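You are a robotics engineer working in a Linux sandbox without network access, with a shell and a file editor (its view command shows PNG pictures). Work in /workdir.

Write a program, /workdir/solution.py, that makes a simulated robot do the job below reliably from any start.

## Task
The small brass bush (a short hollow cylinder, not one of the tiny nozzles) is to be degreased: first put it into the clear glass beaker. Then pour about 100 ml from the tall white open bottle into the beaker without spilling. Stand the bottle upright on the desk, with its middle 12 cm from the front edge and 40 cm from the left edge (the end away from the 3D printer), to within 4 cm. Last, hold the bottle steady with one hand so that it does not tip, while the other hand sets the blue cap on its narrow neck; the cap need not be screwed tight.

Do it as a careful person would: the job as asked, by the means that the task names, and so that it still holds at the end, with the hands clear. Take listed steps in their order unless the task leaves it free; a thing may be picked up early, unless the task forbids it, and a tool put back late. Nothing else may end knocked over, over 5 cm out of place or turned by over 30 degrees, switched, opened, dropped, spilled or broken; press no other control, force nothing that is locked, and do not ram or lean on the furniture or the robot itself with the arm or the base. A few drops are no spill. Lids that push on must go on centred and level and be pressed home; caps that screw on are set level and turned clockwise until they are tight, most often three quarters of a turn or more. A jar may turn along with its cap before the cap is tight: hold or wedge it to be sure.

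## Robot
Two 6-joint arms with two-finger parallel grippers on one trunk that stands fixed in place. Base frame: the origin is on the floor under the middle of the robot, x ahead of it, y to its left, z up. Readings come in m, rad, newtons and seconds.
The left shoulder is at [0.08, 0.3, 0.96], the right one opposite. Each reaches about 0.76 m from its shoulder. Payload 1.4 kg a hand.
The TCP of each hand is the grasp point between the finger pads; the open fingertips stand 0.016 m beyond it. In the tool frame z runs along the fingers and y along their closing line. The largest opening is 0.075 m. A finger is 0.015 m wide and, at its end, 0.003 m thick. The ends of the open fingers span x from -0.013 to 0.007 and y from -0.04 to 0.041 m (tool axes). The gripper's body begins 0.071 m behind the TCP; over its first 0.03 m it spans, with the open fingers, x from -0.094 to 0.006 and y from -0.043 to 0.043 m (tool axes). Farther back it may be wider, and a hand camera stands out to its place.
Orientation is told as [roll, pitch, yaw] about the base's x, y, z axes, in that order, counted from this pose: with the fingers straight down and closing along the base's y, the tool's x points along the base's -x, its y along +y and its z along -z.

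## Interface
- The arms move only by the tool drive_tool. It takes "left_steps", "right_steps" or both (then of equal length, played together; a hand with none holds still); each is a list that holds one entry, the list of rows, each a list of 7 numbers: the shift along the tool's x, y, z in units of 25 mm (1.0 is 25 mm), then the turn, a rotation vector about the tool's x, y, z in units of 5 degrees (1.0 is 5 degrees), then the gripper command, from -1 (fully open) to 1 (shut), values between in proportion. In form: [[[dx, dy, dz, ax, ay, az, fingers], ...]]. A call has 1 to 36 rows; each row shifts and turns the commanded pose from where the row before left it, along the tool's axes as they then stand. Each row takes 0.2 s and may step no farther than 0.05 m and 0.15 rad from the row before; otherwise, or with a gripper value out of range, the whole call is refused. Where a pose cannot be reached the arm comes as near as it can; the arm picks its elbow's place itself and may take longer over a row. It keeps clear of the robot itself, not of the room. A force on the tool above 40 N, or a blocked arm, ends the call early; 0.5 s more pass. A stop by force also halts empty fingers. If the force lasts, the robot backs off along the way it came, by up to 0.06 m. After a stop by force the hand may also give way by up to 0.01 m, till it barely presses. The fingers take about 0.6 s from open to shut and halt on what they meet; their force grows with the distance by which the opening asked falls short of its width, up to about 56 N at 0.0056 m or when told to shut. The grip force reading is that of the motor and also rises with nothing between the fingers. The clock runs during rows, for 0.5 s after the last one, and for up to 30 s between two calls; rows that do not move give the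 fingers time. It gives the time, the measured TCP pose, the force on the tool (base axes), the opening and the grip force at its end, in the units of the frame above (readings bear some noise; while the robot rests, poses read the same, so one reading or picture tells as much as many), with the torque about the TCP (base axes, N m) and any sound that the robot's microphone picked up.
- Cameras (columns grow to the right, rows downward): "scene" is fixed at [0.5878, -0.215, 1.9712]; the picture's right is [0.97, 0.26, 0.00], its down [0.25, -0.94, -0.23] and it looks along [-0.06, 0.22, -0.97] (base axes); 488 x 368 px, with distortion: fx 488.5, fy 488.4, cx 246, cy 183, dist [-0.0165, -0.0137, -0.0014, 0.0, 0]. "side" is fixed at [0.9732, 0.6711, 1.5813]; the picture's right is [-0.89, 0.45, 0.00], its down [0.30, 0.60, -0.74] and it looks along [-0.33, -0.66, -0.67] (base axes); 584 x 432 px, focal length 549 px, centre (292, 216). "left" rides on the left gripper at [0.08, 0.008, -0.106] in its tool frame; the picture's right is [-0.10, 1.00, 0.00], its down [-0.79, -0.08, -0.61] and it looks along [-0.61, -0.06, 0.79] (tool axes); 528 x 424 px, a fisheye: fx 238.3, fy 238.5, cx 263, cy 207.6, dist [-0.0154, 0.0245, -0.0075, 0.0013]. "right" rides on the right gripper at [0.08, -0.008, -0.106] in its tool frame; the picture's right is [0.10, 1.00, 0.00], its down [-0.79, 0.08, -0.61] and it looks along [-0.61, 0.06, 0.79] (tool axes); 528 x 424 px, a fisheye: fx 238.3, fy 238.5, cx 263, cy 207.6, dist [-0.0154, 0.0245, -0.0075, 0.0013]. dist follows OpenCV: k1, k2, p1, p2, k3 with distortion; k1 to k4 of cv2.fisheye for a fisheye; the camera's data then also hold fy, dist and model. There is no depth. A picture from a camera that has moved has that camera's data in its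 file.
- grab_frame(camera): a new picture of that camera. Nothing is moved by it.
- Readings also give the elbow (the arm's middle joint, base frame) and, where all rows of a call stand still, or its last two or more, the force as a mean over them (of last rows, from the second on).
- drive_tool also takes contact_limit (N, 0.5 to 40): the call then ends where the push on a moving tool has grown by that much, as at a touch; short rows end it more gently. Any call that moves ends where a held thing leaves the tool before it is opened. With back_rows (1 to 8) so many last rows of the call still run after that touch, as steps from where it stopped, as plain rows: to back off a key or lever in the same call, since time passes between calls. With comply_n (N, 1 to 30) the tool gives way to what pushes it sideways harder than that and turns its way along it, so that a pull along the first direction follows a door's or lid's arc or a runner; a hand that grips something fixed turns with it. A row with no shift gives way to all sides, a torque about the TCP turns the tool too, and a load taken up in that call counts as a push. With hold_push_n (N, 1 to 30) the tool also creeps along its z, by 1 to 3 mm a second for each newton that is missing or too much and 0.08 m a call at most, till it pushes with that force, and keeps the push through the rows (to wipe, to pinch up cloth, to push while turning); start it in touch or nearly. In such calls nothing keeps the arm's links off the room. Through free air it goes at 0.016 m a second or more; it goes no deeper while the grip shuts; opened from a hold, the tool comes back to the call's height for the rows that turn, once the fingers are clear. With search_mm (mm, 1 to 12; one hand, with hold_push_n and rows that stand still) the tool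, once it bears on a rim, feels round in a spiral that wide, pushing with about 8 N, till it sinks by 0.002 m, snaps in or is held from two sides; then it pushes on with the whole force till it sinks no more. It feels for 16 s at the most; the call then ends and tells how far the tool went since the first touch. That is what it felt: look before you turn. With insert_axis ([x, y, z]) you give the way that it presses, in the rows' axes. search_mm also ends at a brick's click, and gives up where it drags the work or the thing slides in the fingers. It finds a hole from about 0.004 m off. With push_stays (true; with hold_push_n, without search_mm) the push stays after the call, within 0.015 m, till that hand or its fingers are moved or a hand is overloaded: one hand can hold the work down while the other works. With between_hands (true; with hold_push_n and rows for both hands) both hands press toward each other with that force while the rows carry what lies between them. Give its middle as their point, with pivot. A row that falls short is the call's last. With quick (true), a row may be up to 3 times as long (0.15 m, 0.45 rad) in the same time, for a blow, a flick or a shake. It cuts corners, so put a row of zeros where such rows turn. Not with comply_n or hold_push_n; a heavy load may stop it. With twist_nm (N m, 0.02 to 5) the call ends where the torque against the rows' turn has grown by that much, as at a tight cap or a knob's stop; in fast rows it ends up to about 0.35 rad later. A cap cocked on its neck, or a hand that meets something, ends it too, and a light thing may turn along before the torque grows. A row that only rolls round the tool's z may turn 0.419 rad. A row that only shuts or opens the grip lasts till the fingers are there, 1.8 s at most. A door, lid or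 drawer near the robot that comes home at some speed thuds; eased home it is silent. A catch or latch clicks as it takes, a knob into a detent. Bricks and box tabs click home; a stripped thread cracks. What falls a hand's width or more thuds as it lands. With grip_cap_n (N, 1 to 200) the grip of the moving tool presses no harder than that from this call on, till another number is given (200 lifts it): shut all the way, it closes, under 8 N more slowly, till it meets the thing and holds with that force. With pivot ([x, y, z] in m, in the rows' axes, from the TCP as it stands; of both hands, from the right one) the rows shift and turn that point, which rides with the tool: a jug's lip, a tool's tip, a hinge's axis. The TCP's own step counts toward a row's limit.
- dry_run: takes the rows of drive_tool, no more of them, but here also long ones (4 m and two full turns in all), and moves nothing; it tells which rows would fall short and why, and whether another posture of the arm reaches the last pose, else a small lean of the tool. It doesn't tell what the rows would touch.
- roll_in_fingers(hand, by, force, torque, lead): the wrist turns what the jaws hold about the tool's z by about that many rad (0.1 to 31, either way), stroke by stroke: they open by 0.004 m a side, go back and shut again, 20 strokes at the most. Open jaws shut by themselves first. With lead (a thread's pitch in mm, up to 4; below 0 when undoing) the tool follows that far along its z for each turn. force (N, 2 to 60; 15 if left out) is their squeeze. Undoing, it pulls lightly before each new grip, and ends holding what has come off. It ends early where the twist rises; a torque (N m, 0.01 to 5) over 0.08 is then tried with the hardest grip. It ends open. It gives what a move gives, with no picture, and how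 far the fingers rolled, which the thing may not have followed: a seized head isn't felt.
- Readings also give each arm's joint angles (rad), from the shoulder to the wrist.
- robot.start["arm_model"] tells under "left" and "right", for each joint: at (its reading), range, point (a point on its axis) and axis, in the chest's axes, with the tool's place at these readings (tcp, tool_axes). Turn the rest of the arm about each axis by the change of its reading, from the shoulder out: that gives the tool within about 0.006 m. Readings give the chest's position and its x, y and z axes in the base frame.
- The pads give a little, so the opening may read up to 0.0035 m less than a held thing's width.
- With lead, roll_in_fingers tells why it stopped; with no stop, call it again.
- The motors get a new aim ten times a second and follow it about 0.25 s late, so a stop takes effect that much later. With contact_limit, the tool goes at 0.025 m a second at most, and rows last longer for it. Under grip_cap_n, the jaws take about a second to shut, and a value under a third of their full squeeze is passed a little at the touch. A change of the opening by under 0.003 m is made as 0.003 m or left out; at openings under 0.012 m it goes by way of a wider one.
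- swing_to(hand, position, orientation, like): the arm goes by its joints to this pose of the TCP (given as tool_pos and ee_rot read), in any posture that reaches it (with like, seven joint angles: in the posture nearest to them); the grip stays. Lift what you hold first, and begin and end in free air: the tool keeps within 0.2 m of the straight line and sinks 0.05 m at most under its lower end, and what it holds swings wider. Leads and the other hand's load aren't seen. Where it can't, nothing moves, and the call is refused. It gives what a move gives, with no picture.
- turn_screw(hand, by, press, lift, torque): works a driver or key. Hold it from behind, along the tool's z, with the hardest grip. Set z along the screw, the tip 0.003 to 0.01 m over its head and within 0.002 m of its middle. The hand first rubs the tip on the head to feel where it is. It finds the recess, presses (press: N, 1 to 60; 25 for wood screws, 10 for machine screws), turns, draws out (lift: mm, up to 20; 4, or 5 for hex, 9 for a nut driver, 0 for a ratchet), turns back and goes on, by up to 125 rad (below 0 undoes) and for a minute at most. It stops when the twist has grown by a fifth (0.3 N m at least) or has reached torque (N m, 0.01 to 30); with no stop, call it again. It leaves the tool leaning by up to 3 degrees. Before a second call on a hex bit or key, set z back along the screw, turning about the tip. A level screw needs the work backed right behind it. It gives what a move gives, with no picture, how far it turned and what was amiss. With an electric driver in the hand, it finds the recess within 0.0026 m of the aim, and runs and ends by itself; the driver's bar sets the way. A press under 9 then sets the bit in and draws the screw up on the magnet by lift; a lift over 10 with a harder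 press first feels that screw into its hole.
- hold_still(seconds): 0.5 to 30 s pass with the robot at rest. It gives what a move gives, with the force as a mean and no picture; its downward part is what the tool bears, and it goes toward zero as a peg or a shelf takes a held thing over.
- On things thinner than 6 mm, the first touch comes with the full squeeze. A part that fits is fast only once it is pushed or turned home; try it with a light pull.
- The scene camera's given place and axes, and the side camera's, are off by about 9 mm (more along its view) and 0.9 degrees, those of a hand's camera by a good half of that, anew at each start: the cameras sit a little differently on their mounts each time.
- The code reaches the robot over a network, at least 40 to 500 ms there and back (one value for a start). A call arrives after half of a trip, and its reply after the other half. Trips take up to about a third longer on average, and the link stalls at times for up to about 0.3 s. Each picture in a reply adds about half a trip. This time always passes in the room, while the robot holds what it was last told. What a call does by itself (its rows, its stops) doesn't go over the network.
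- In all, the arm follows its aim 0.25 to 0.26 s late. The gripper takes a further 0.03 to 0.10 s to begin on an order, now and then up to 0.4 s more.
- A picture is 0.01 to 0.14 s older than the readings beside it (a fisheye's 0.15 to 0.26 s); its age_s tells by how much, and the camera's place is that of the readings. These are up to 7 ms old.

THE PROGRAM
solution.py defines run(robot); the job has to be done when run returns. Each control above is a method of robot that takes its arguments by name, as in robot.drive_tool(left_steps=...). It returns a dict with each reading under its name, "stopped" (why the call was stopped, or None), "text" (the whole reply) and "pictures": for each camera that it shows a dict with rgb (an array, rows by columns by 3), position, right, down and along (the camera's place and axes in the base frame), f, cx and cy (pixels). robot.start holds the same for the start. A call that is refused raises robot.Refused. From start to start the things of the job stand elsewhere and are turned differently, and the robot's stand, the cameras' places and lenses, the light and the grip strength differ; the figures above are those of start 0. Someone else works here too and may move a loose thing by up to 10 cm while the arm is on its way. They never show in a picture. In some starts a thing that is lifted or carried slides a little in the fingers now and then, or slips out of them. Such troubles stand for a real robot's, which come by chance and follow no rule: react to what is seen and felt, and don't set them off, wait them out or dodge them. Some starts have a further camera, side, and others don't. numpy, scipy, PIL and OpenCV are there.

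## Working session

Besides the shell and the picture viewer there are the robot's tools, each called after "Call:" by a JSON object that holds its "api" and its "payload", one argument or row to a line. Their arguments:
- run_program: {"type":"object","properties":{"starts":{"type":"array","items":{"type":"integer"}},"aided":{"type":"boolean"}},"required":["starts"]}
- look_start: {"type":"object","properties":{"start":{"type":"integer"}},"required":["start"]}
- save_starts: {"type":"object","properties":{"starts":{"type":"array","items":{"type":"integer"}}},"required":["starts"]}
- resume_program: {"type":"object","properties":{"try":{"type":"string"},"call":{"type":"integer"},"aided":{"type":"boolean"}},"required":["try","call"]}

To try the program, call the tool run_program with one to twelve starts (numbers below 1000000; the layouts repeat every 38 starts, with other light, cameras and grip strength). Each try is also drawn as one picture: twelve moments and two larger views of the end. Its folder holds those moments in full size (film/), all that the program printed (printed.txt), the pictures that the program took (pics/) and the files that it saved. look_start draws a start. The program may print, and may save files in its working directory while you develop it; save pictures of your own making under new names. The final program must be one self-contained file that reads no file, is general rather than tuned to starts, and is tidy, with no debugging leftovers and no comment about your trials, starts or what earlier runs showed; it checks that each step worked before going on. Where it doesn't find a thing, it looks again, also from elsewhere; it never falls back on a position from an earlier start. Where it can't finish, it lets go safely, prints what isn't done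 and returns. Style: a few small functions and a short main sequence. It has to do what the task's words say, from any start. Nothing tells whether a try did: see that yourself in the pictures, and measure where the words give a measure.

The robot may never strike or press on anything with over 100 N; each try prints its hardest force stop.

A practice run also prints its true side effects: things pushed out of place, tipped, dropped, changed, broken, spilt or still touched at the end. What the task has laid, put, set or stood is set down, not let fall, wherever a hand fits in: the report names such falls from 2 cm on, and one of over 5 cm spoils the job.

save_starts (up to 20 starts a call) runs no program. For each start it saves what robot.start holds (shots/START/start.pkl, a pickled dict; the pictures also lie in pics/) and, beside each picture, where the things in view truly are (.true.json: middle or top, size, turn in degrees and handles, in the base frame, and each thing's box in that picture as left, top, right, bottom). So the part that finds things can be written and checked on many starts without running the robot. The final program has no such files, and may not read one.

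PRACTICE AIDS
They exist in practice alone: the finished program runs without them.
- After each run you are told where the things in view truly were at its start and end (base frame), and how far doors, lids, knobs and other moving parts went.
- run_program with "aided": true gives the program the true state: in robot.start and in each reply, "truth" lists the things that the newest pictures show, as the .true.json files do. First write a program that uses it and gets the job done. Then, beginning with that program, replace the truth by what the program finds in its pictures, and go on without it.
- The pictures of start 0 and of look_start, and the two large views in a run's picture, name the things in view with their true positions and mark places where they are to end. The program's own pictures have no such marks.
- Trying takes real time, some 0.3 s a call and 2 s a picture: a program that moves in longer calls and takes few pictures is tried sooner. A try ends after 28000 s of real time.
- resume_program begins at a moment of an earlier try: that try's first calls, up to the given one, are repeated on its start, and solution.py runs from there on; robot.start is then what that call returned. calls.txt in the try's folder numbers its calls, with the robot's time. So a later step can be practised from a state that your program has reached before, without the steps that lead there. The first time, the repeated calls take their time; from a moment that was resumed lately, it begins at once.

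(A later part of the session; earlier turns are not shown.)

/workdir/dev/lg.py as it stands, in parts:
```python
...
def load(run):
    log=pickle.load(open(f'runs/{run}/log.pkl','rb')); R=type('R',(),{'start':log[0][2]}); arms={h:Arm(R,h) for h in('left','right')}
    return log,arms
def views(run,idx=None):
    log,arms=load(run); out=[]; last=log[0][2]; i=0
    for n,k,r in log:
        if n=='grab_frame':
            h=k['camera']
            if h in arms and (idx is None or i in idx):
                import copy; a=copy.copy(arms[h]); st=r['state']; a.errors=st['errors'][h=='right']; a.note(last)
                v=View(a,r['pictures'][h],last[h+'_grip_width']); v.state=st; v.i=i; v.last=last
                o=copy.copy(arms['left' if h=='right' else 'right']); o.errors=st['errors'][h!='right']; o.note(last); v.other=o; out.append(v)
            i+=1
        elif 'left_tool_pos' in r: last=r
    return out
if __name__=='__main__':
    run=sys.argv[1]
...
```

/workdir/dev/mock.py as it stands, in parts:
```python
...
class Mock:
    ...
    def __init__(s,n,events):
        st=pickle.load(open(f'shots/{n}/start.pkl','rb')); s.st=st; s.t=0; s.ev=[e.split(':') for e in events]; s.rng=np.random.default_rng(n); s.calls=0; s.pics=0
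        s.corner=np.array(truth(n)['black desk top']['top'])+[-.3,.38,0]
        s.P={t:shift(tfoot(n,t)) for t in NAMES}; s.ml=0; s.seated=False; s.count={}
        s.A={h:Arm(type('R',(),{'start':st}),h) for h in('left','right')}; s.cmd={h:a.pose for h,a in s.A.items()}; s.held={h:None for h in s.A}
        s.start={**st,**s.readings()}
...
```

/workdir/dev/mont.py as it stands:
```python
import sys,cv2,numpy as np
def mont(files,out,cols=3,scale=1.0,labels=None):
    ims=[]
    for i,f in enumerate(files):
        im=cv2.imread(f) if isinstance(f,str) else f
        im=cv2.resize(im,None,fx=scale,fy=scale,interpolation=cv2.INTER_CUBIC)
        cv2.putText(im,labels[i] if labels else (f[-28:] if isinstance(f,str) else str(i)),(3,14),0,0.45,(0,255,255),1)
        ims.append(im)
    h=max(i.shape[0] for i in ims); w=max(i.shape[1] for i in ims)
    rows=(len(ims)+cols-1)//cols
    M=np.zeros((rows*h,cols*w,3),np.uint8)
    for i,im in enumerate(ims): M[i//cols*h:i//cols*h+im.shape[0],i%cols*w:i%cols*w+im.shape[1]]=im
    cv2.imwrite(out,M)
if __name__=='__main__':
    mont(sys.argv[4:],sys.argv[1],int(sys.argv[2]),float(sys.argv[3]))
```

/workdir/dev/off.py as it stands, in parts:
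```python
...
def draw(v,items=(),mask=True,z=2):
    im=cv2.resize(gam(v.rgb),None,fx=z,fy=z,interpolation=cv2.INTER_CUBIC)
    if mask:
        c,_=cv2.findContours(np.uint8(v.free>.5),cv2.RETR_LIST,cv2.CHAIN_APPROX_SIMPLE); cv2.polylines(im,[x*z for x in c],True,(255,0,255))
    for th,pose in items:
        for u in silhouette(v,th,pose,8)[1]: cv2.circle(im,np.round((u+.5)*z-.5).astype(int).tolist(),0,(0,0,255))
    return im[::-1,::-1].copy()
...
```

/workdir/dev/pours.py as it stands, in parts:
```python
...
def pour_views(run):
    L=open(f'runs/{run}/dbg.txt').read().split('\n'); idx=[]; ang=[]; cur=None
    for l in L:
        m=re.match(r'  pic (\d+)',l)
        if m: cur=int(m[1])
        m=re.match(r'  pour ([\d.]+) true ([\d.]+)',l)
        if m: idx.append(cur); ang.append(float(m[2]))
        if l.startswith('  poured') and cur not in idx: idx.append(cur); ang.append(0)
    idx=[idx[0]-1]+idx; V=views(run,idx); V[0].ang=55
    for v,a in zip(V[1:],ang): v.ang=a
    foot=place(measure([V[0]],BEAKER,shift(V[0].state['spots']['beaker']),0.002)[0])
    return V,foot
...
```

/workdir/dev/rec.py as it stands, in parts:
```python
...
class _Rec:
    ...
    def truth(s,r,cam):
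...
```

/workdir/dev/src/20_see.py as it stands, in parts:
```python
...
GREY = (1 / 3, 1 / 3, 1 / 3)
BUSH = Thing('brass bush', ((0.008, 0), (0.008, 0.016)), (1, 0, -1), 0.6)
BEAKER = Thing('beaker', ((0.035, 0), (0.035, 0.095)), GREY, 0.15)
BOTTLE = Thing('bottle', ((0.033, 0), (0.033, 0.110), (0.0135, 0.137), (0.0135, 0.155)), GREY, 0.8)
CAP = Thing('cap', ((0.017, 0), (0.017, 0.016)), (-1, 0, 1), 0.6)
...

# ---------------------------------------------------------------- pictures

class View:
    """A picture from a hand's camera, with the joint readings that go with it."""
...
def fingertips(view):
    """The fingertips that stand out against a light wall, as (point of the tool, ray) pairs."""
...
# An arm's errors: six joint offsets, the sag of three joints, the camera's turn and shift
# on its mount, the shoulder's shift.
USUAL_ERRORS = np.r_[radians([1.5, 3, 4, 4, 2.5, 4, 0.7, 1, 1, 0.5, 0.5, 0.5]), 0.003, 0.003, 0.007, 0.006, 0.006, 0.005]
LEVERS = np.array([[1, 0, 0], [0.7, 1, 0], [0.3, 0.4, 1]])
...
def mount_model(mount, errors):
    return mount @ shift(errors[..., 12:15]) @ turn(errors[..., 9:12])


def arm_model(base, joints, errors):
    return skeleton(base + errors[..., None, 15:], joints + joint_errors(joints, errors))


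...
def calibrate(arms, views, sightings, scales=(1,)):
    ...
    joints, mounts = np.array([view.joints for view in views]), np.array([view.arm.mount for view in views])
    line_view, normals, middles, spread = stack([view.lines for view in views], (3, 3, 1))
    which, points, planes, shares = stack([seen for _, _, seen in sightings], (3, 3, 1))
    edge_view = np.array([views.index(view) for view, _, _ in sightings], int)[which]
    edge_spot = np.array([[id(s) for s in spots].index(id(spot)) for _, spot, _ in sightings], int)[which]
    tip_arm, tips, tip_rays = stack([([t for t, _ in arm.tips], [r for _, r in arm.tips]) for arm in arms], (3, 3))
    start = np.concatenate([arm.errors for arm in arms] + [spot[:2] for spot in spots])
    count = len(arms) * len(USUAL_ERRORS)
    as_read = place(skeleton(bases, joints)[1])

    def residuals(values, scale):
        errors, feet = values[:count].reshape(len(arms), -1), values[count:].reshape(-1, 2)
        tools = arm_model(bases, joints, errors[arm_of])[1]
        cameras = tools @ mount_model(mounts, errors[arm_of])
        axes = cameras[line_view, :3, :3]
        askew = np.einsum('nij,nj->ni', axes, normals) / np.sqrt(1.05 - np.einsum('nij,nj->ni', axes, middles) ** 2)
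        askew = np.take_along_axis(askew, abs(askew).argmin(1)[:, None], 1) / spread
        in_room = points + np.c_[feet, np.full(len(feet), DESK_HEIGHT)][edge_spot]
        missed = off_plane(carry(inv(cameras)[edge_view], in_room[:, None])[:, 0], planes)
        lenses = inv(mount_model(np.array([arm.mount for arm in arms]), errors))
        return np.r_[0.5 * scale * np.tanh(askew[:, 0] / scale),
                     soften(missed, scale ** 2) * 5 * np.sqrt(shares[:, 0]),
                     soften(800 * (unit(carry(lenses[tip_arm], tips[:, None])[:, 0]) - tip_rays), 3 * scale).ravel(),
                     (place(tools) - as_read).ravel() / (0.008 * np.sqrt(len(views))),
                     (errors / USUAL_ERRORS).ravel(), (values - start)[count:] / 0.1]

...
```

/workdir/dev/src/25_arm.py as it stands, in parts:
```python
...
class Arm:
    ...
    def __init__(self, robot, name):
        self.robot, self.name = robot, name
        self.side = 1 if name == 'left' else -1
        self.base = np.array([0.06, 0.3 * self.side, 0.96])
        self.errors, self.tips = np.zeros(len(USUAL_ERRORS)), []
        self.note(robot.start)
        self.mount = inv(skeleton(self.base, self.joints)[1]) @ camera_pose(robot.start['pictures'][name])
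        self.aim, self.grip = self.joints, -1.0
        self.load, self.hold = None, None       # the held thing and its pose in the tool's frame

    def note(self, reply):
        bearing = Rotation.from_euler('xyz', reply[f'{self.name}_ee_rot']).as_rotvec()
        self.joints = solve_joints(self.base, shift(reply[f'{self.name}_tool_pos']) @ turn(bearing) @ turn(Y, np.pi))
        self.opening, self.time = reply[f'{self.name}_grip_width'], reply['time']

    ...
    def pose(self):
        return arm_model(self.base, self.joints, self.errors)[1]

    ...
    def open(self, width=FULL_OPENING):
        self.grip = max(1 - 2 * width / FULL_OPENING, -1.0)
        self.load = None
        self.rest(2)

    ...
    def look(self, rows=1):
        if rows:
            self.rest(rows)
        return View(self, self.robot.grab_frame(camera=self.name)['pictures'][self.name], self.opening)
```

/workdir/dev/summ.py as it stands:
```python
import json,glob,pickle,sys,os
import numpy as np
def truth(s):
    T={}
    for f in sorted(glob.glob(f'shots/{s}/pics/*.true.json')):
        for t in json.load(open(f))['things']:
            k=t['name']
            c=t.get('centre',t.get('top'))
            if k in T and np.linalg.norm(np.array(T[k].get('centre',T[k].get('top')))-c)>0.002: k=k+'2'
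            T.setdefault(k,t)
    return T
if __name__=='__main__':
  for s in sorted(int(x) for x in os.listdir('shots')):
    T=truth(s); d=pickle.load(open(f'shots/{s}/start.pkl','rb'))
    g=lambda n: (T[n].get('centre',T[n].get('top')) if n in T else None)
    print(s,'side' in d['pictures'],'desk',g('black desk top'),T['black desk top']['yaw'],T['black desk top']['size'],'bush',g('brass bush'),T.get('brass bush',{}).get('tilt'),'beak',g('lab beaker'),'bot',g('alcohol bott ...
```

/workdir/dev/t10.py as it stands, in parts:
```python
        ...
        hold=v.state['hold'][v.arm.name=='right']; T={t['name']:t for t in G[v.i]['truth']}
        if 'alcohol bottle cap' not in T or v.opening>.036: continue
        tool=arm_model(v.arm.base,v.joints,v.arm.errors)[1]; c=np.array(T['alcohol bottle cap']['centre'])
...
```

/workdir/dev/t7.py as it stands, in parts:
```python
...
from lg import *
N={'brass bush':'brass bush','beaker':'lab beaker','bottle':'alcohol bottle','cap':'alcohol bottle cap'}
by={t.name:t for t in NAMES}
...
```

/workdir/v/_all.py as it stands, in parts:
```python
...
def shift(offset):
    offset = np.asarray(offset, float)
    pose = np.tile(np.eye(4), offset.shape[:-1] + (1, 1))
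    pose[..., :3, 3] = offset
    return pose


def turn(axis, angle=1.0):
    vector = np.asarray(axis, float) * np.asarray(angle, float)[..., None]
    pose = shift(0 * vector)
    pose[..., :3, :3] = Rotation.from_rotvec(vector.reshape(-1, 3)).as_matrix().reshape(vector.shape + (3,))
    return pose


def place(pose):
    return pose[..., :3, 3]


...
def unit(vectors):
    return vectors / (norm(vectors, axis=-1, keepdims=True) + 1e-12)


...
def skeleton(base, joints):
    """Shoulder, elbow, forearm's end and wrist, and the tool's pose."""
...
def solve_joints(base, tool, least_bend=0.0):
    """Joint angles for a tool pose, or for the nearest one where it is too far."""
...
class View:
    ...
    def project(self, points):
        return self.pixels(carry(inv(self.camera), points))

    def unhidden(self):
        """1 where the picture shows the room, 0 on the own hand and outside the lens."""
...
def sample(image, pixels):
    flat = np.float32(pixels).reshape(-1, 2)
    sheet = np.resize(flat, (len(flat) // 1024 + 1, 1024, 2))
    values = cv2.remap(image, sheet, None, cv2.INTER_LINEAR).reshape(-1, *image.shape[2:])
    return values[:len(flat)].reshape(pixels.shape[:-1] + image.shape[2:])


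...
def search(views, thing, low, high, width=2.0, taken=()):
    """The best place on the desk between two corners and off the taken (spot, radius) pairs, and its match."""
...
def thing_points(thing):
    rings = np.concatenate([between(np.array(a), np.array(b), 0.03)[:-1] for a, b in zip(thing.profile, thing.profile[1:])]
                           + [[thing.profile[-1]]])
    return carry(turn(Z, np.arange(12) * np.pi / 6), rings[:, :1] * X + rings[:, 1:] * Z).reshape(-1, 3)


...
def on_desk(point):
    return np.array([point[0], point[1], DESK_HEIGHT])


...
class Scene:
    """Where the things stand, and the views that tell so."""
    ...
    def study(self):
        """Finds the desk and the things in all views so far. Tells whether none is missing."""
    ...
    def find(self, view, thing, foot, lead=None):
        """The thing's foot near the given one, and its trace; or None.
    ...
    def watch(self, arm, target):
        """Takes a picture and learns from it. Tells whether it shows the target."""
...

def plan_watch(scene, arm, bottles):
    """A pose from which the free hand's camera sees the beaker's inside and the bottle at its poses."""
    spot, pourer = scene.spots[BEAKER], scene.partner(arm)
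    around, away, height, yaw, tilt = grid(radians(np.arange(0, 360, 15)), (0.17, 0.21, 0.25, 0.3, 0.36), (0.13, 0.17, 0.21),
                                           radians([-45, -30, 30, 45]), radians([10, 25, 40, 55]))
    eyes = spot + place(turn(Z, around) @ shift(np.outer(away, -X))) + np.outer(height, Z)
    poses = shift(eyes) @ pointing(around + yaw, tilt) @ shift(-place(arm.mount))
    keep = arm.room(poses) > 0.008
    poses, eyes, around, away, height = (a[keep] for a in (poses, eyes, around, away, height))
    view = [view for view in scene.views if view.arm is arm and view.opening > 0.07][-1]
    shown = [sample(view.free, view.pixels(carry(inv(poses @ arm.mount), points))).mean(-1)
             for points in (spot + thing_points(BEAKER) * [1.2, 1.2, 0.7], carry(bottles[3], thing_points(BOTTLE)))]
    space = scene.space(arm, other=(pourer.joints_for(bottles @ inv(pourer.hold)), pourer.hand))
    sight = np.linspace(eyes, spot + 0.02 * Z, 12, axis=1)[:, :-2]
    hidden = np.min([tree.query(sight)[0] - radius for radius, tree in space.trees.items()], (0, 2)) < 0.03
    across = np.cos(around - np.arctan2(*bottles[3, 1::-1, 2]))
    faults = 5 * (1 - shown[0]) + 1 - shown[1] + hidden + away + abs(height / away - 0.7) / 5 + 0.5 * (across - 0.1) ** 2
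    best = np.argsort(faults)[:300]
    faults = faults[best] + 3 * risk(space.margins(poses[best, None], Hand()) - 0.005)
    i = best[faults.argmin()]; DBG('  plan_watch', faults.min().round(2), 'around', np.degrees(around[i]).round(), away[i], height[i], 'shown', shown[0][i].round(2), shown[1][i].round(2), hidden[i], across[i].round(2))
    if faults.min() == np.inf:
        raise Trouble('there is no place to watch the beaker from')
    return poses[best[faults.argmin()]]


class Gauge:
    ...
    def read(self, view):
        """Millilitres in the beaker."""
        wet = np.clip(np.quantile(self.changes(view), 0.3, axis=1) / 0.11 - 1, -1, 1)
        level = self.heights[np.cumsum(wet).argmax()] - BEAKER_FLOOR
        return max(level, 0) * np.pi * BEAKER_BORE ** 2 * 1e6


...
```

View /workdir/v/a.png

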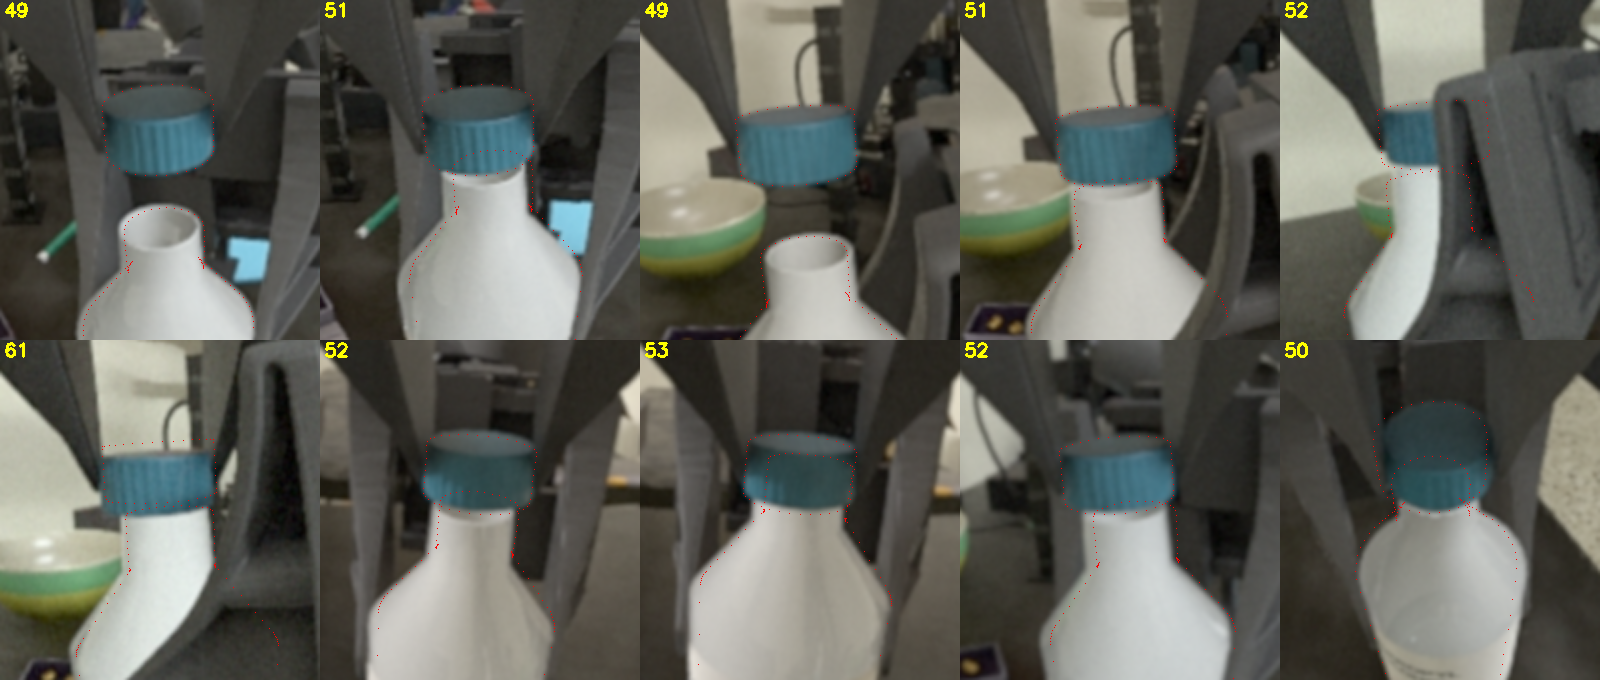

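```bash
cd /workdir; cp -r dev/src dev/src_016; python3 - <<'E'
import re
p='dev/src/20_see.py'; s=open(p).read()
s=s.replace("USUAL_ERRORS = np.r_[radians([1.5, 3, 4, 4, 2.5, 4, 0.7, 1, 1, 0.5, 0.5, 0.5]), 0.003, 0.003, 0.007, 0.006, 0.006, 0.005]",
"USUAL_ERRORS = np.r_[radians([0.8, 1.6, 1.8, 4, 2, 4, 0.6, 0.9, 0.7, 0.5, 0.5, 0.5]), 0.004, 0.004, 0.006, 0.04, 0.03, 0.02]")
s=s.replace("""    as_read = place(skeleton(bases, joints)[1])
""","""    shoulders, homes = np.array([arm.base for arm in arms])[:, None], np.array([arm.home for arm in arms])
""")
s=s.replace("""        tools = arm_model(bases, joints, errors[arm_of])[1]
        cameras = tools @ mount_model(mounts, errors[arm_of])
""","""        cameras = arm_model(bases, joints, errors[arm_of])[1] @ mount_model(mounts, errors[arm_of])
""")
s=s.replace("""                     (place(tools) - as_read).ravel() / (0.008 * np.sqrt(len(views))),
""","""                     place(arm_model(shoulders, homes, errors)[1] - skeleton(shoulders, homes)[1]).ravel() / 0.002,
""")
s=s.replace("""# on its mount, the shoulder's shift.
""","""# on its mount, the shoulder's shift. Together they leave the TCP about where it reads at the home pose.
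""")
open(p,'w').write(s)
p='dev/src/25_arm.py'; s=open(p).read()
s=s.replace("        self.aim, self.grip = self.joints, -1.0\n","        self.home, self.aim, self.grip = self.joints, self.joints, -1.0\n")
open(p,'w').write(s)
E
cat > dev/t11.py <<'E'
# replay the calibration of a logged run
from lg import *
N={BUSH:'brass bush',BEAKER:'lab beaker',BOTTLE:'alcohol bottle',CAP:'alcohol bottle cap'}
def replay(run,upto=999):
    log,arms=load(run); S=Scene([arms['left'],arms['right']]); last=log[0][2]; i=-1; T={}; T0={}
    dbg=open(f'runs/{run}/dbg.txt').read().split('\n'); watch=set()
    for l in dbg:
        if l.startswith('  pic '): cur=int(l.split()[1])
        if 'watch ' in l and 'plan_watch' not in l: watch.add(cur)
    V={}
    for n,k,r in log:
        if n!='grab_frame':
            if 'left_tool_pos' in r: last=r
            continue
        i+=1; h=k['camera']; a=arms[h]; a.note(last)
        if i>upto: break
        for t in r['truth']:
            if 'centre' in t: T[t['name']]=np.array(t['centre'])
        v=View(a,r['pictures'][h],last[h+'_grip_width']); v.T=dict(T); v.state=r['state']; V[i]=v
        if i<10:
            if i%5>2: a.tips+=fingertips(v)
            if i%5!=3: S.views.append(v)
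            if i==9: S.study(); print(run,'study',{t.name[:4]:(1e3*(p-T[N[t]])[:2]).round().astype(int).tolist() for t,p in S.spots.items()},'corner',(1e3*(S.corner-np.array(truth(int(run.split('start')[1])%38)['black desk top']['top'])-[-.3,.38,0]))[:2])
        elif i in watch:
            S.spots={t:p for t,p in S.spots.items() if t.name in r['state']['spots']}
            for t in N:
                if t.name in r['state']['spots'] and (t not in S.spots or norm((S.spots[t]-T[N[t]])[:2])>.025): S.spots[t]=on_desk(T[N[t]])
            a.look=lambda:v; before={t:p.copy() for t,p in S.spots.items()}; S.watch(a,None)
            print('  watch',i,h[0],{t.name[:4]:(1e3*(p-T[N[t]])[:2]).round().astype(int).tolist() for t,p in S.spots.items()})
    return S,V
if __name__=='__main__':
    for run in sys.argv[1:]:
        S,V=replay(run)
        for a in S.arms: print('   ',np.degrees(a.errors[:9]).round(1).tolist(),(1e3*a.errors[12:]).round().astype(int).tolist())
        pickle.dump(([a.errors for a in S.arms],{t.name:p for t,p in S.spots.items()}),open(f'v/cal_{run}.pkl','wb'))
E
(python3 dev/t11.py 016_start{1,3,6,26} >/tmp/a & python3 dev/t11.py 016_start{9,11,14} >/tmp/b; wait; cat /tmp/a /tmp/b | sed "s/, /,/g; s/'//g; s/: /:/g")
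```

```text
016_start1 study {bott:[-1,0],cap:[-1,2],bras:[1,3],beak:[2,-1]} corner [ -4.0   0.0]
  watch 10 l {bott:[-2,-2],cap:[-2,0],bras:[0,1],beak:[2,-2]}
  watch 13 l {bott:[-2,-2],cap:[-2,0],beak:[2,-3]}
  watch 16 r {bott:[-1,-2],cap:[-1,0],beak:[2,0]}
  watch 20 l {cap:[-1,0],beak:[2,-1]}
  watch 41 l {cap:[-1,0],beak:[2,-1]}
  watch 45 r {beak:[3,-1],bott:[-1,-3]}
    [0.1,0.1,-0.7,4.6,-0.3,-0.6,0.0,0.4,-0.2] [5,0,-2,18,2,-2]
    [-0.6,-1.2,0.7,5.7,-1.2,-0.7,0.5,-0.3,0.1] [-1,1,0,25,-3,-5]
016_start3 study {bott:[0,-3],cap:[0,-1],bras:[2,1],beak:[3,0]} corner [ -6.0  -2.0]
  watch 10 l {bott:[0,-4],cap:[-1,-3],bras:[0,-2],beak:[3,-1]}
  watch 13 l {bott:[-1,-5],cap:[-1,-3],beak:[3,-2]}
  watch 16 r {bott:[1,-3],cap:[1,-2],beak:[4,0]}
  watch 20 l {cap:[0,-1],beak:[4,0]}
  watch 41 l {cap:[1,-1],beak:[4,0]}
  watch 45 r {beak:[4,0],bott:[3,-1]}
    [0.4,0.4,-1.7,3.9,1.8,0.9,-0.1,1.1,0.0] [-5,-8,0,14,5,-2]
    [0.1,0.4,-0.6,-5.3,0.2,-1.2,0.4,0.2,-0.2] [1,-1,-10,-25,-3,7]
016_start6 study {bott:[-2,-2],cap:[-3,-1],bras:[-1,-1],beak:[-1,0]} corner [ -8.0  -6.0]
  watch 10 l {bott:[-3,-4],cap:[-4,-3],bras:[-2,-3],beak:[-2,-2]}
  watch 13 l {bott:[-4,-3],cap:[-5,-3],beak:[-3,-1]}
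  watch 16 r {bott:[-1,-3],cap:[-3,-2],beak:[0,0]}
  watch 20 l {cap:[-2,-2],beak:[0,0]}
  watch 42 l {cap:[-2,-2],beak:[0,0]}
  watch 46 r {beak:[0,0],bott:[0,2]}
    [-0.1,-0.3,1.0,0.1,-0.0,1.9,0.1,-0.8,0.9] [-4,0,-6,2,1,-2]
    [-0.1,-0.1,0.2,0.8,-0.6,-3.6,0.2,0.3,0.2] [-4,0,6,6,-1,3]
016_start26 study {bott:[0,-1],cap:[0,0],bras:[2,1],beak:[0,0]} corner [ -6.0   0.0]
  watch 10 l {bott:[-1,-2],cap:[-1,-1],bras:[0,-1],beak:[-1,-1]}
  watch 13 l {bott:[-1,-2],cap:[-2,-1],beak:[-1,-2]}
  watch 16 r {bott:[0,-2],cap:[-1,0],beak:[0,-2]}
  watch 20 l {cap:[-1,0],beak:[0,-2]}
  watch 40 l {cap:[-1,0],beak:[0,-3]}
  watch 44 r {beak:[0,-3],bott:[0,-2]}
    [-0.2,0.5,-0.7,-0.2,-0.7,-2.6,-0.2,0.5,0.1] [-1,4,-1,-1,3,2]
    [0.3,-0.5,0.0,4.2,1.1,0.6,0.3,0.6,0.1] [3,-4,9,20,-1,-2]
016_start9 study {bott:[2,-5],cap:[-1,-2],bras:[2,-1],beak:[0,0]} corner [ -6.0  -2.0]
  watch 10 l {bott:[-7,-30],cap:[1,-3],bras:[4,-3],beak:[1,-1]}
  watch 12 l {bott:[0,0],cap:[-1,-2],bras:[2,-2],beak:[0,0]}
  watch 15 l {bott:[0,0],cap:[-1,-5],bras:[2,-4],beak:[0,0]}
  watch 18 l {bott:[0,0],cap:[-1,-4],bras:[2,-4],beak:[0,0]}
  watch 21 l {bott:[1,-8],cap:[-1,-3],beak:[1,-2]}
  watch 22 l {bott:[1,-9],cap:[-1,-4],beak:[0,-2]}
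  watch 25 r {bott:[2,-2],cap:[1,-2],beak:[1,0]}
  watch 29 l {cap:[2,-1],beak:[3,1]}
  watch 51 l {cap:[2,-1],beak:[2,1]}
  watch 55 r {beak:[2,1],bott:[3,0]}
    [0.2,1.7,-3.4,-4.3,-1.4,-7.0,-0.2,1.7,-0.5] [-4,0,-4,-25,3,8]
    [-0.3,0.6,-0.7,-3.0,0.1,0.5,0.0,0.1,-0.2] [-3,-5,-6,-15,-1,6]
016_start11 study {bott:[-3,-2],cap:[-4,0],bras:[-1,1],beak:[-1,0]} corner [  2.0  -4.0]
  watch 12 l {bott:[-3,-3],cap:[-3,-1],bras:[-2,-1],beak:[0,-1]}
  watch 15 l {bott:[-3,-4],cap:[-3,-2],beak:[0,-2]}
  watch 18 l {bott:[-4,-3],cap:[-5,-1],beak:[-2,-2]}
  watch 22 r {cap:[-5,0],beak:[-2,-1]}
  watch 42 r {cap:[-3,-1],beak:[-1,-1]}
  watch 46 l {beak:[0,-1],bott:[1,2]}
    [0.9,-0.4,0.3,0.8,3.3,-2.7,0.3,-1.0,0.8] [-1,2,2,0,8,-5]
    [0.4,-1.6,1.1,-4.6,1.1,-0.8,0.7,-0.1,0.2] [3,5,-6,-15,0,3]
016_start14 study {bott:[2,-3],cap:[1,-2],bras:[3,0],beak:[2,1]} corner [ -4.0  -2.0]
  watch 10 l {bott:[0,-2],cap:[-1,-1],bras:[0,1],beak:[0,1]}
  watch 13 l {bott:[0,-2],cap:[-1,-1],beak:[0,1]}
  watch 16 r {bott:[-1,-2],cap:[-2,0],beak:[0,0]}
  watch 20 l {cap:[-2,0],beak:[1,0]}
  watch 42 l {cap:[-2,-1],beak:[0,1]}
  watch 46 r {beak:[0,0],bott:[-1,0]}
    [-0.0,-0.1,-0.3,-0.6,-1.0,0.8,0.1,0.0,0.5] [-3,-2,-4,-3,-2,0]
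    [0.1,-0.7,1.1,0.6,-0.4,-0.9,0.3,0.1,0.3] [2,2,-6,8,-2,2]
```

```bash
cd /workdir; cat > dev/t12.py <<'E'
from t11 import *
import off
S,V=replay('016_start9',9); log,arms=load('016_start9'); v=views('016_start9',[10])[0]; v.arm.errors=S.arms[0].errors; v.free=v.unhidden()
foot=S.spots[BOTTLE]; w=np.clip(0.9 / norm(foot - place(v.camera)), 2, 6)
print(search([v],BOTTLE,foot[:2]-.012,foot[:2]+.012,w),search([v],BOTTLE,foot[:2]-.13,foot[:2]+.13,w),sample(v.free, v.project(foot + thing_points(BOTTLE))).mean(),foot*1e3)
f=S.find(v,BOTTLE,foot,.45); print(S.last,f and f[0]*1e3)
cv2.imwrite('v/a.png',cv2.resize(draw(v,[(t,shift(p)) for t,p in S.spots.items()]),None,fx=.8,fy=.8))
E
python3 dev/t12.py
```

```text
016_start9 study {'bott': [2, -5], 'cap': [-1, -2], 'bras': [2, -1], 'beak': [0, 0]} corner [ -6.0  -2.0]
(array([  0.5,  -0.2,   0.8]), np.float64(0.36503451229351125)) (array([  0.6,  -0.3,   0.8]), np.float64(0.4140307440216802)) 1.0 [542.6 -199.9 750.0]
(np.float64(0.37), np.float64(0.5)) [538.7 -220.4 748.6]
```

View /workdir/v/a.png

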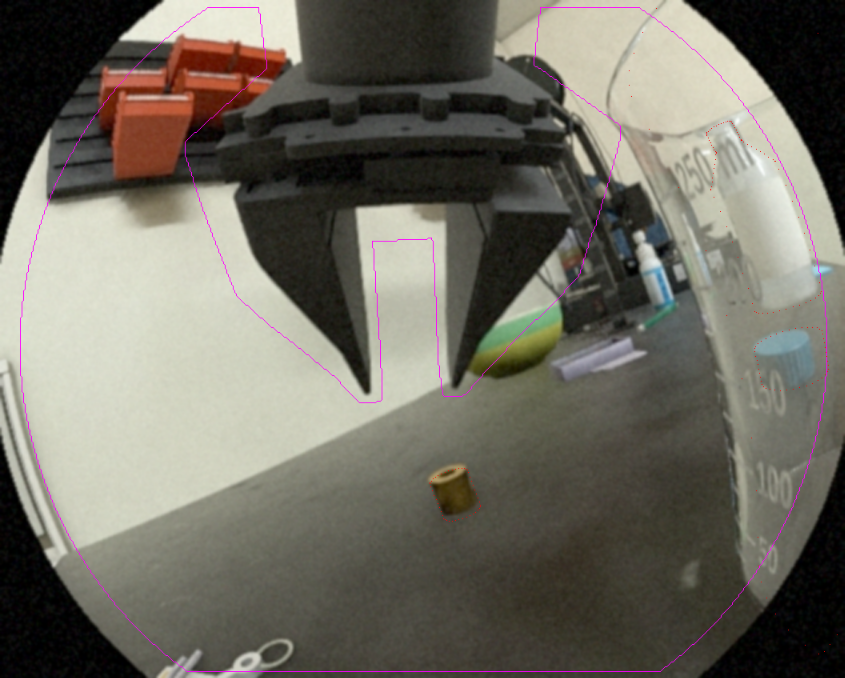

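```bash
cd /workdir; cat > dev/t13.py <<'E'
from off import *
import json,collections
D=collections.defaultdict(list)
for n in range(40):
    T={}
    for f in glob.glob(f'shots/{n}/pics/*.true.json'):
        j=json.load(open(f)); j=j if isinstance(j,list) else j.get('things',j)
        for t in j:
            if 'centre' in t: T[(t['name'],tuple(np.round(t['centre'],2)))]=t
    c=np.array(truth(n)['black desk top']['top'])+[-.3,.38,0]
    for (nm,_),t in T.items():
        p=np.array(t['centre'])-c
        if -.02<p[0]<.62 and -.8<p[1]<.02 and -.01<p[2]<.2: D[nm].append((n,*p,*t['size']))
for k,v in D.items():
    v=np.array(v); print('%-26s'%k,len(v),'x %4.0f..%4.0f y %4.0f..%4.0f'%tuple(1e3*np.r_[v[:,1].min(),v[:,1].max(),v[:,2].min(),v[:,2].max()]),'size',(1e3*v[:,4:].max(0)).round().tolist())
E
python3 dev/t13.py
```

```text
Traceback (most recent call last):
  File "/workdir/dev/t13.py", line 13, in <module>
    if -.02<p[0]<.62 and -.8<p[1]<.02 and -.01<p[2]<.2: D[nm].append((n,*p,*t['size']))
                                                                            ~^^^^^^^^
KeyError: 'size'
```

```bash
cd /workdir; python3 - <<'E'
import json; print([t for t in json.load(open('shots/3/pics/000_scene.true.json'))][:30].__str__()[:900])
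E
sed -i "s/\*t\['size'\]))/*np.resize(t.get('size') or [t.get('diameter',0),0,t.get('height',0)],3)))/" dev/t13.py; python3 dev/t13.py
```

```text
['time_s', 'things']
brass bush                 40 x  203.. 489 y -362..-110 size [16.0, 16.0, 16.0]
lab beaker                 40 x   57.. 371 y -343..-139 size [75.0, 71.0, 95.0]
alcohol bottle             40 x   25.. 170 y -553..-320 size [66.0, 66.0, 155.0]
alcohol bottle cap         40 x   70.. 203 y -383..-259 size [33.0, 33.0, 16.0]
sticky note                39 x   62..  62 y -584..-584 size [0.0, 0.0, 0.0]
sticky note pad            39 x   61..  61 y -585..-585 size [76.0, 76.0, 3.0]
pennant key tag            78 x  158.. 250 y -113.. -92 size [45.0, 58.0, 5.0]
spray button               39 x  228.. 228 y -690..-690 size [0.0, 0.0, 0.0]
spray bottle               40 x  228.. 228 y -690..-690 size [31.0, 31.0, 96.0]
pencil                     40 x  227.. 227 y -624..-624 size [127.0, 7.0, 8.0]
printed test tower         40 x  286.. 286 y -638..-638 size [40.0, 40.0, 242.0]
nozzle packet              29 x  268.. 268 y -452..-452 size [72.0, 64.0, 14.0]
brass nozzle               5 x  266.. 293 y -472..-450 size [8.0, 12.0, 7.0]
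bowl                       1 x  412.. 412 y -553..-553 size [156.0, 152.0, 66.0]
gantry end stop            2 x  313.. 313 y -774..-774 size [0.0, 0.0, 0.0]
```

```bash
cd /workdir; cat >> dev/t13.py <<'E'
B={int(v[0]):np.array(v[1:3]) for v in D['brass bush']}
K=collections.defaultdict(list)
for v in D['pennant key tag']: K[int(v[0])].append(np.array(v[1:3]))
print({tuple((1e3*k).round()) for ks in K.values() for k in ks})
print([(n,(1e3*(min(K[n],key=lambda k:norm(k-B[n]))-B[n])).round().astype(int).tolist()) for n in K if min(norm(k-B[n]) for k in K[n])<.17])
E
python3 dev/t13.py | tail -2 | sed 's/np.float64//g'
```

```text
{((158.0), (-92.0)), ((250.0), (-113.0))}
[(0, [-54, 39]), (1, [-72, 41]), (3, [-75, -3]), (4, [-53, 39]), (6, [-20, 74]), (9, [-11, 123]), (10, [-10, 151]), (12, [-50, 68]), (14, [47, 29]), (15, [-107, 12]), (18, [-84, 41]), (20, [34, 157]), (22, [33, 52]), (23, [26, 94]), (24, [-59, 105]), (25, [-70, 63]), (27, [-101, 83]), (28, [-5, 55]), (29, [-17, 129]), (30, [-103, 128]), (31, [-7, 126]), (32, [-87, 69]), (33, [-90, 53]), (34, [-151, 60]), (38, [-54, 39]), (39, [-72, 41])]
```

```bash
cd /workdir; cat > dev/t14.py <<'E'
from lg import *
# commanded vs measured steps in (forward, lateral, up) of the hand
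def steps(run,a0,a1):
  log,arms=load(run); cmd={h:skeleton(arms[h].base,arms[h].joints)[1] for h in arms}; prev={}
  for i,(n,k,r) in enumerate(log):
    if n!='drive_tool':
        if a0<=i<=a1: print('   pic')
        continue
    h='left' if 'left_steps' in k else 'right'; a=arms[h]; a.note(r); rows=np.array(k[h+'_steps'][0]); c0=cmd[h]
    for row in rows: cmd[h]=cmd[h]@shift(row[:3]*.025)@turn(row[3:6]*radians(5))
    meas=skeleton(a.base,a.joints)[1]; f=unit(meas[:3,2]*[1,1,0]); B=np.array([f,np.cross(Z,f),Z])*1e3
    if a0<=i<=a1: print(i,h[0],'n%d'%len(rows),'cmd',B@place(cmd[h]-c0),'got',B@place(meas-prev[h]),'lag',B@place(meas-cmd[h]),'dq',np.degrees(a.joints-solve_joints(a.base,cmd[h])),'el %.0f'%np.degrees(a.joints[2]),'F',(B@r[h+'_ft_force']/1e3).round().astype(int))
    prev[h]=meas
    if r['stopped'] or 'search_mm' in k or norm(place(cmd[h]-meas))>.045: cmd[h]=meas
if __name__=='__main__':
  for a in sys.argv[1:]:
    run,a0,a1=a.split(':'); print(run); steps(run,int(a0),int(a1))
E
python3 dev/t14.py 016_start1:232:250 016_start14:236:253 016_start3:222:236 | sed 's/  */ /g'
```

```text
016_start1
232 r n2 cmd [ 12.1 2.5 -1.3] got [ 11.0 4.1 -1.5] lag [ -2.1 0.2 3.0] dq [ -0.2 -1.0 0.4 0.8 0.1 -0.4] el 131 F [-2 4 4]
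233 r n2 cmd [ 14.3 -0.5 -0.4] got [ 14.2 -0.7 -0.8] lag [ -2.1 -0.0 2.6] dq [ -0.3 -0.5 0.4 -0.2 -0.2 0.1] el 130 F [-3 2 3]
234 r n5 cmd [ 0.0 0.0 0.0] got [ 0.3 -0.8 0.5] lag [ -1.8 -0.9 3.1] dq [ -0.3 -0.5 0.2 0.0 -0.3 0.0] el 130 F [0 0 2]
235 l n18 cmd [468.0 58.6 -70.2] got [465.0 59.6 -65.1] lag [ -2.6 2.0 4.4] dq [ 0.2 -1.6 2.3 -1.4 -0.4 -0.4] el 38 F [2 2 1]
236 l n2 cmd [ 3.0 -0.9 -5.1] got [ 4.2 0.1 -7.0] lag [ -1.4 3.0 2.5] dq [ 0.3 -1.9 3.5 -2.5 -0.0 -0.3] el 36 F [-11 -7 -4]
237 l n1 cmd [ 0.0 0.0 0.0] got [ 0.1 -0.0 0.4] lag [ -1.3 2.9 2.9] dq [ 0.3 -2.0 3.5 -2.6 -0.2 -0.4] el 36 F [-8 -4 -2]
 pic
239 l n1 cmd [ 0.0 0.0 0.0] got [ 0.1 -0.0 -0.0] lag [ -1.2 2.9 2.9] dq [ 0.3 -2.0 3.5 -2.6 -0.2 -0.4] el 36 F [-7 -4 -4]
 pic
241 l n1 cmd [ -6.2 2.7 -10.5] got [ -4.2 -1.4 -13.3] lag [ 0.7 -1.2 0.1] dq [ 0.0 -0.6 1.3 -1.0 0.5 -0.3] el 35 F [8 6 2]
242 l n1 cmd [ -1.9 4.1 2.8] got [ -2.3 3.6 -3.6] lag [ 0.3 -1.6 -6.3] dq [ 0.0 0.4 0.5 -0.3 0.7 -0.1] el 37 F [7 5 2]
243 l n1 cmd [ 0.4 0.4 6.4] got [ 0.5 0.2 2.1] lag [ 0.4 -1.9 -10.6] dq [ -0.1 0.9 0.4 -0.2 0.4 -0.1] el 37 F [6 4 1]
244 l n1 cmd [ -0.1 0.3 4.3] got [ -1.2 0.0 3.9] lag [ -0.8 -2.1 -11.0] dq [ -0.1 0.2 1.9 -0.9 0.1 -0.1] el 39 F [ 5 3 -1]
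245 l n1 cmd [ -0.0 0.0 -0.0] got [ 0.3 -0.2 -0.1] lag [ -0.5 -2.3 -11.1] dq [ -0.1 0.2 1.8 -0.9 0.1 -0.1] el 39 F [ 0 0 -2]
 pic
247 l n2 cmd [ -1.4 2.8 -8.3] got [ -1.3 2.5 -9.4] lag [ -0.4 -2.6 -12.2] dq [ -0.4 0.8 0.8 -0.2 -0.6 -0.3] el 43 F [8 6 2]
248 l n1 cmd [ -0.2 0.3 1.1] got [ -0.5 0.4 1.7] lag [ -0.7 -2.5 -11.6] dq [ -0.3 0.3 1.7 -0.9 -0.5 -0.4] el 45 F [-3 -3 -3]
249 l n1 cmd [ 0.0 0.0 0.0] got [ -0.0 0.2 0.4] lag [ -0.8 -2.3 -11.2] dq [ -0.2 0.3 1.5 -0.8 -0.3 -0.3] el 45 F [3 2 0]
 pic
016_start14
236 l n19 cmd [509.0 7.6 -74.4] got [504.9 8.1 -71.8] lag [ -3.9 1.2 4.0] dq [ 0.3 -0.8 0.5 0.5 0.0 -0.2] el 39 F [-10 -5 -2]
237 l n1 cmd [ 4.0 -0.5 -2.6] got [ 3.4 -0.2 -2.8] lag [ -4.5 1.5 3.9] dq [ 0.3 -1.7 2.2 -0.6 -0.1 -0.1] el 38 F [-7 -4 -2]
238 l n1 cmd [ -0.0 -0.0 -0.0] got [ 0.1 -0.0 0.1] lag [ -4.5 1.5 4.0] dq [ 0.3 -1.6 2.1 -0.6 -0.1 -0.1] el 38 F [-7 -4 -3]
 pic
240 l n1 cmd [ -0.0 -0.0 -0.0] got [ 0.0 0.0 0.0] lag [ -4.5 1.5 4.0] dq [ 0.3 -1.6 2.1 -0.6 -0.1 -0.1] el 38 F [-8 -3 -2]
 pic
242 l n2 cmd [ -2.2 0.4 -13.4] got [ -0.0 -1.2 -20.2] lag [ -2.3 -0.2 -2.9] dq [ -0.0 -0.4 1.2 -0.4 -0.4 -0.0] el 43 F [12 6 2]
243 l n1 cmd [ -2.1 1.6 6.8] got [ -1.3 1.8 -1.1] lag [ -1.5 0.0 -10.8] dq [ -0.1 0.4 1.1 -0.6 -0.6 0.0] el 43 F [-1 -1 -2]
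244 l n1 cmd [ -0.8 -0.2 7.9] got [ 0.2 -0.6 7.0] lag [ -0.5 -0.4 -11.8] dq [ -0.1 1.3 -0.3 0.4 -0.2 0.1] el 42 F [-4 -2 -3]
245 l n1 cmd [ -1.0 0.4 0.9] got [ -0.6 -0.3 4.5] lag [ -0.2 -1.1 -8.2] dq [ -0.1 1.3 -1.0 0.9 0.1 0.1] el 43 F [10 4 3]
246 l n1 cmd [ 0.0 -0.0 0.0] got [ -0.0 -0.1 -0.2] lag [ -0.2 -1.2 -8.4] dq [ -0.0 1.3 -1.0 0.9 0.2 0.1] el 43 F [6 3 1]
 pic
248 l n1 cmd [ -1.3 3.7 -11.6] got [ -1.7 1.6 -11.0] lag [ -0.6 -3.3 -7.9] dq [ -0.3 1.1 -0.8 1.1 -0.1 -0.1] el 46 F [11 5 1]
249 l n1 cmd [ 0.4 2.1 -0.6] got [ -0.4 2.9 -0.8] lag [ -1.4 -2.5 -8.1] dq [ -0.2 1.0 -0.6 1.1 -0.2 -0.2] el 46 F [2 1 0]
250 l n1 cmd [ 0.8 -0.8 0.2] got [ 0.8 0.5 2.8] lag [ -1.3 -1.2 -5.5] dq [ -0.1 0.7 -0.6 0.9 -0.3 -0.1] el 46 F [-2 -2 -1]
251 l n1 cmd [ -0.1 -1.3 -2.6] got [ 0.0 -0.4 -3.7] lag [ -1.2 -0.3 -6.6] dq [ -0.1 0.3 0.6 -0.2 -0.4 -0.1] el 47 F [7 3 1]
252 l n1 cmd [ 0.0 -0.0 0.0] got [ 0.0 0.0 -0.1] lag [ -1.2 -0.3 -6.7] dq [ -0.1 0.3 0.6 -0.2 -0.4 -0.1] el 47 F [4 1 1]
 pic
016_start3
222 l n19 cmd [487.5 -154.8 -63.1] got [485.2 -151.4 -59.1] lag [ -2.6 2.8 5.6] dq [ 0.2 -1.1 0.9 -0.1 -0.2 0.2] el 48 F [-13 0 -3]
223 l n1 cmd [ 2.3 -3.4 -4.0] got [ 4.4 -3.2 -6.6] lag [ -0.5 2.9 3.1] dq [ 0.2 -0.4 0.2 -0.1 -0.3 0.1] el 45 F [-9 0 -3]
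224 l n1 cmd [ -0.0 -0.0 0.0] got [ -0.0 -0.0 0.1] lag [ -0.5 2.9 3.2] dq [ 0.2 -0.4 0.2 -0.0 -0.2 0.2] el 45 F [-8 0 -1]
 pic
226 l n1 cmd [ -0.0 -0.0 0.0] got [ 0.1 -0.1 0.1] lag [ -0.4 2.8 3.3] dq [ 0.2 -0.4 0.1 0.0 -0.2 0.1] el 45 F [-8 1 -2]
 pic
228 l n2 cmd [ -4.1 -0.5 -11.8] got [ -3.9 -1.4 -24.5] lag [ -0.2 1.9 -9.4] dq [ 0.1 1.0 -0.3 0.2 -0.1 0.3] el 51 F [11 1 2]
229 l n1 cmd [ -0.2 0.9 12.7] got [ 0.4 -0.1 13.3] lag [ 0.3 0.9 -8.8] dq [ 0.0 1.3 -0.8 0.7 -0.1 0.2] el 51 F [15 1 3]
230 l n1 cmd [ -0.5 1.0 -0.6] got [ -0.7 0.4 -0.3] lag [ 0.1 0.4 -8.6] dq [ -0.0 1.1 -0.7 0.6 -0.1 0.2] el 52 F [15 1 2]
231 l n1 cmd [ -0.0 -0.0 0.0] got [ 0.2 0.6 -0.6] lag [ 0.4 1.0 -9.2] dq [ 0.1 1.4 -1.0 0.8 -0.1 0.2] el 52 F [9 0 1]
 pic
233 l n1 cmd [ -0.1 1.4 -7.7] got [ -1.1 0.6 -7.7] lag [ -0.7 0.1 -9.2] dq [ -0.1 1.3 -1.1 1.2 -0.2 0.0] el 54 F [10 1 2]
234 l n1 cmd [ 1.0 0.9 0.0] got [ 1.3 0.8 0.2] lag [ -0.4 0.1 -9.1] dq [ -0.1 1.3 -0.9 0.9 -0.5 -0.1] el 54 F [3 0 1]
235 l n1 cmd [ 0.0 -0.0 0.0] got [ -0.0 -0.6 0.2] lag [ -0.4 -0.5 -8.9] dq [ -0.1 1.2 -0.8 0.8 -0.4 -0.0] el 54 F [7 1 1]
 pic
```

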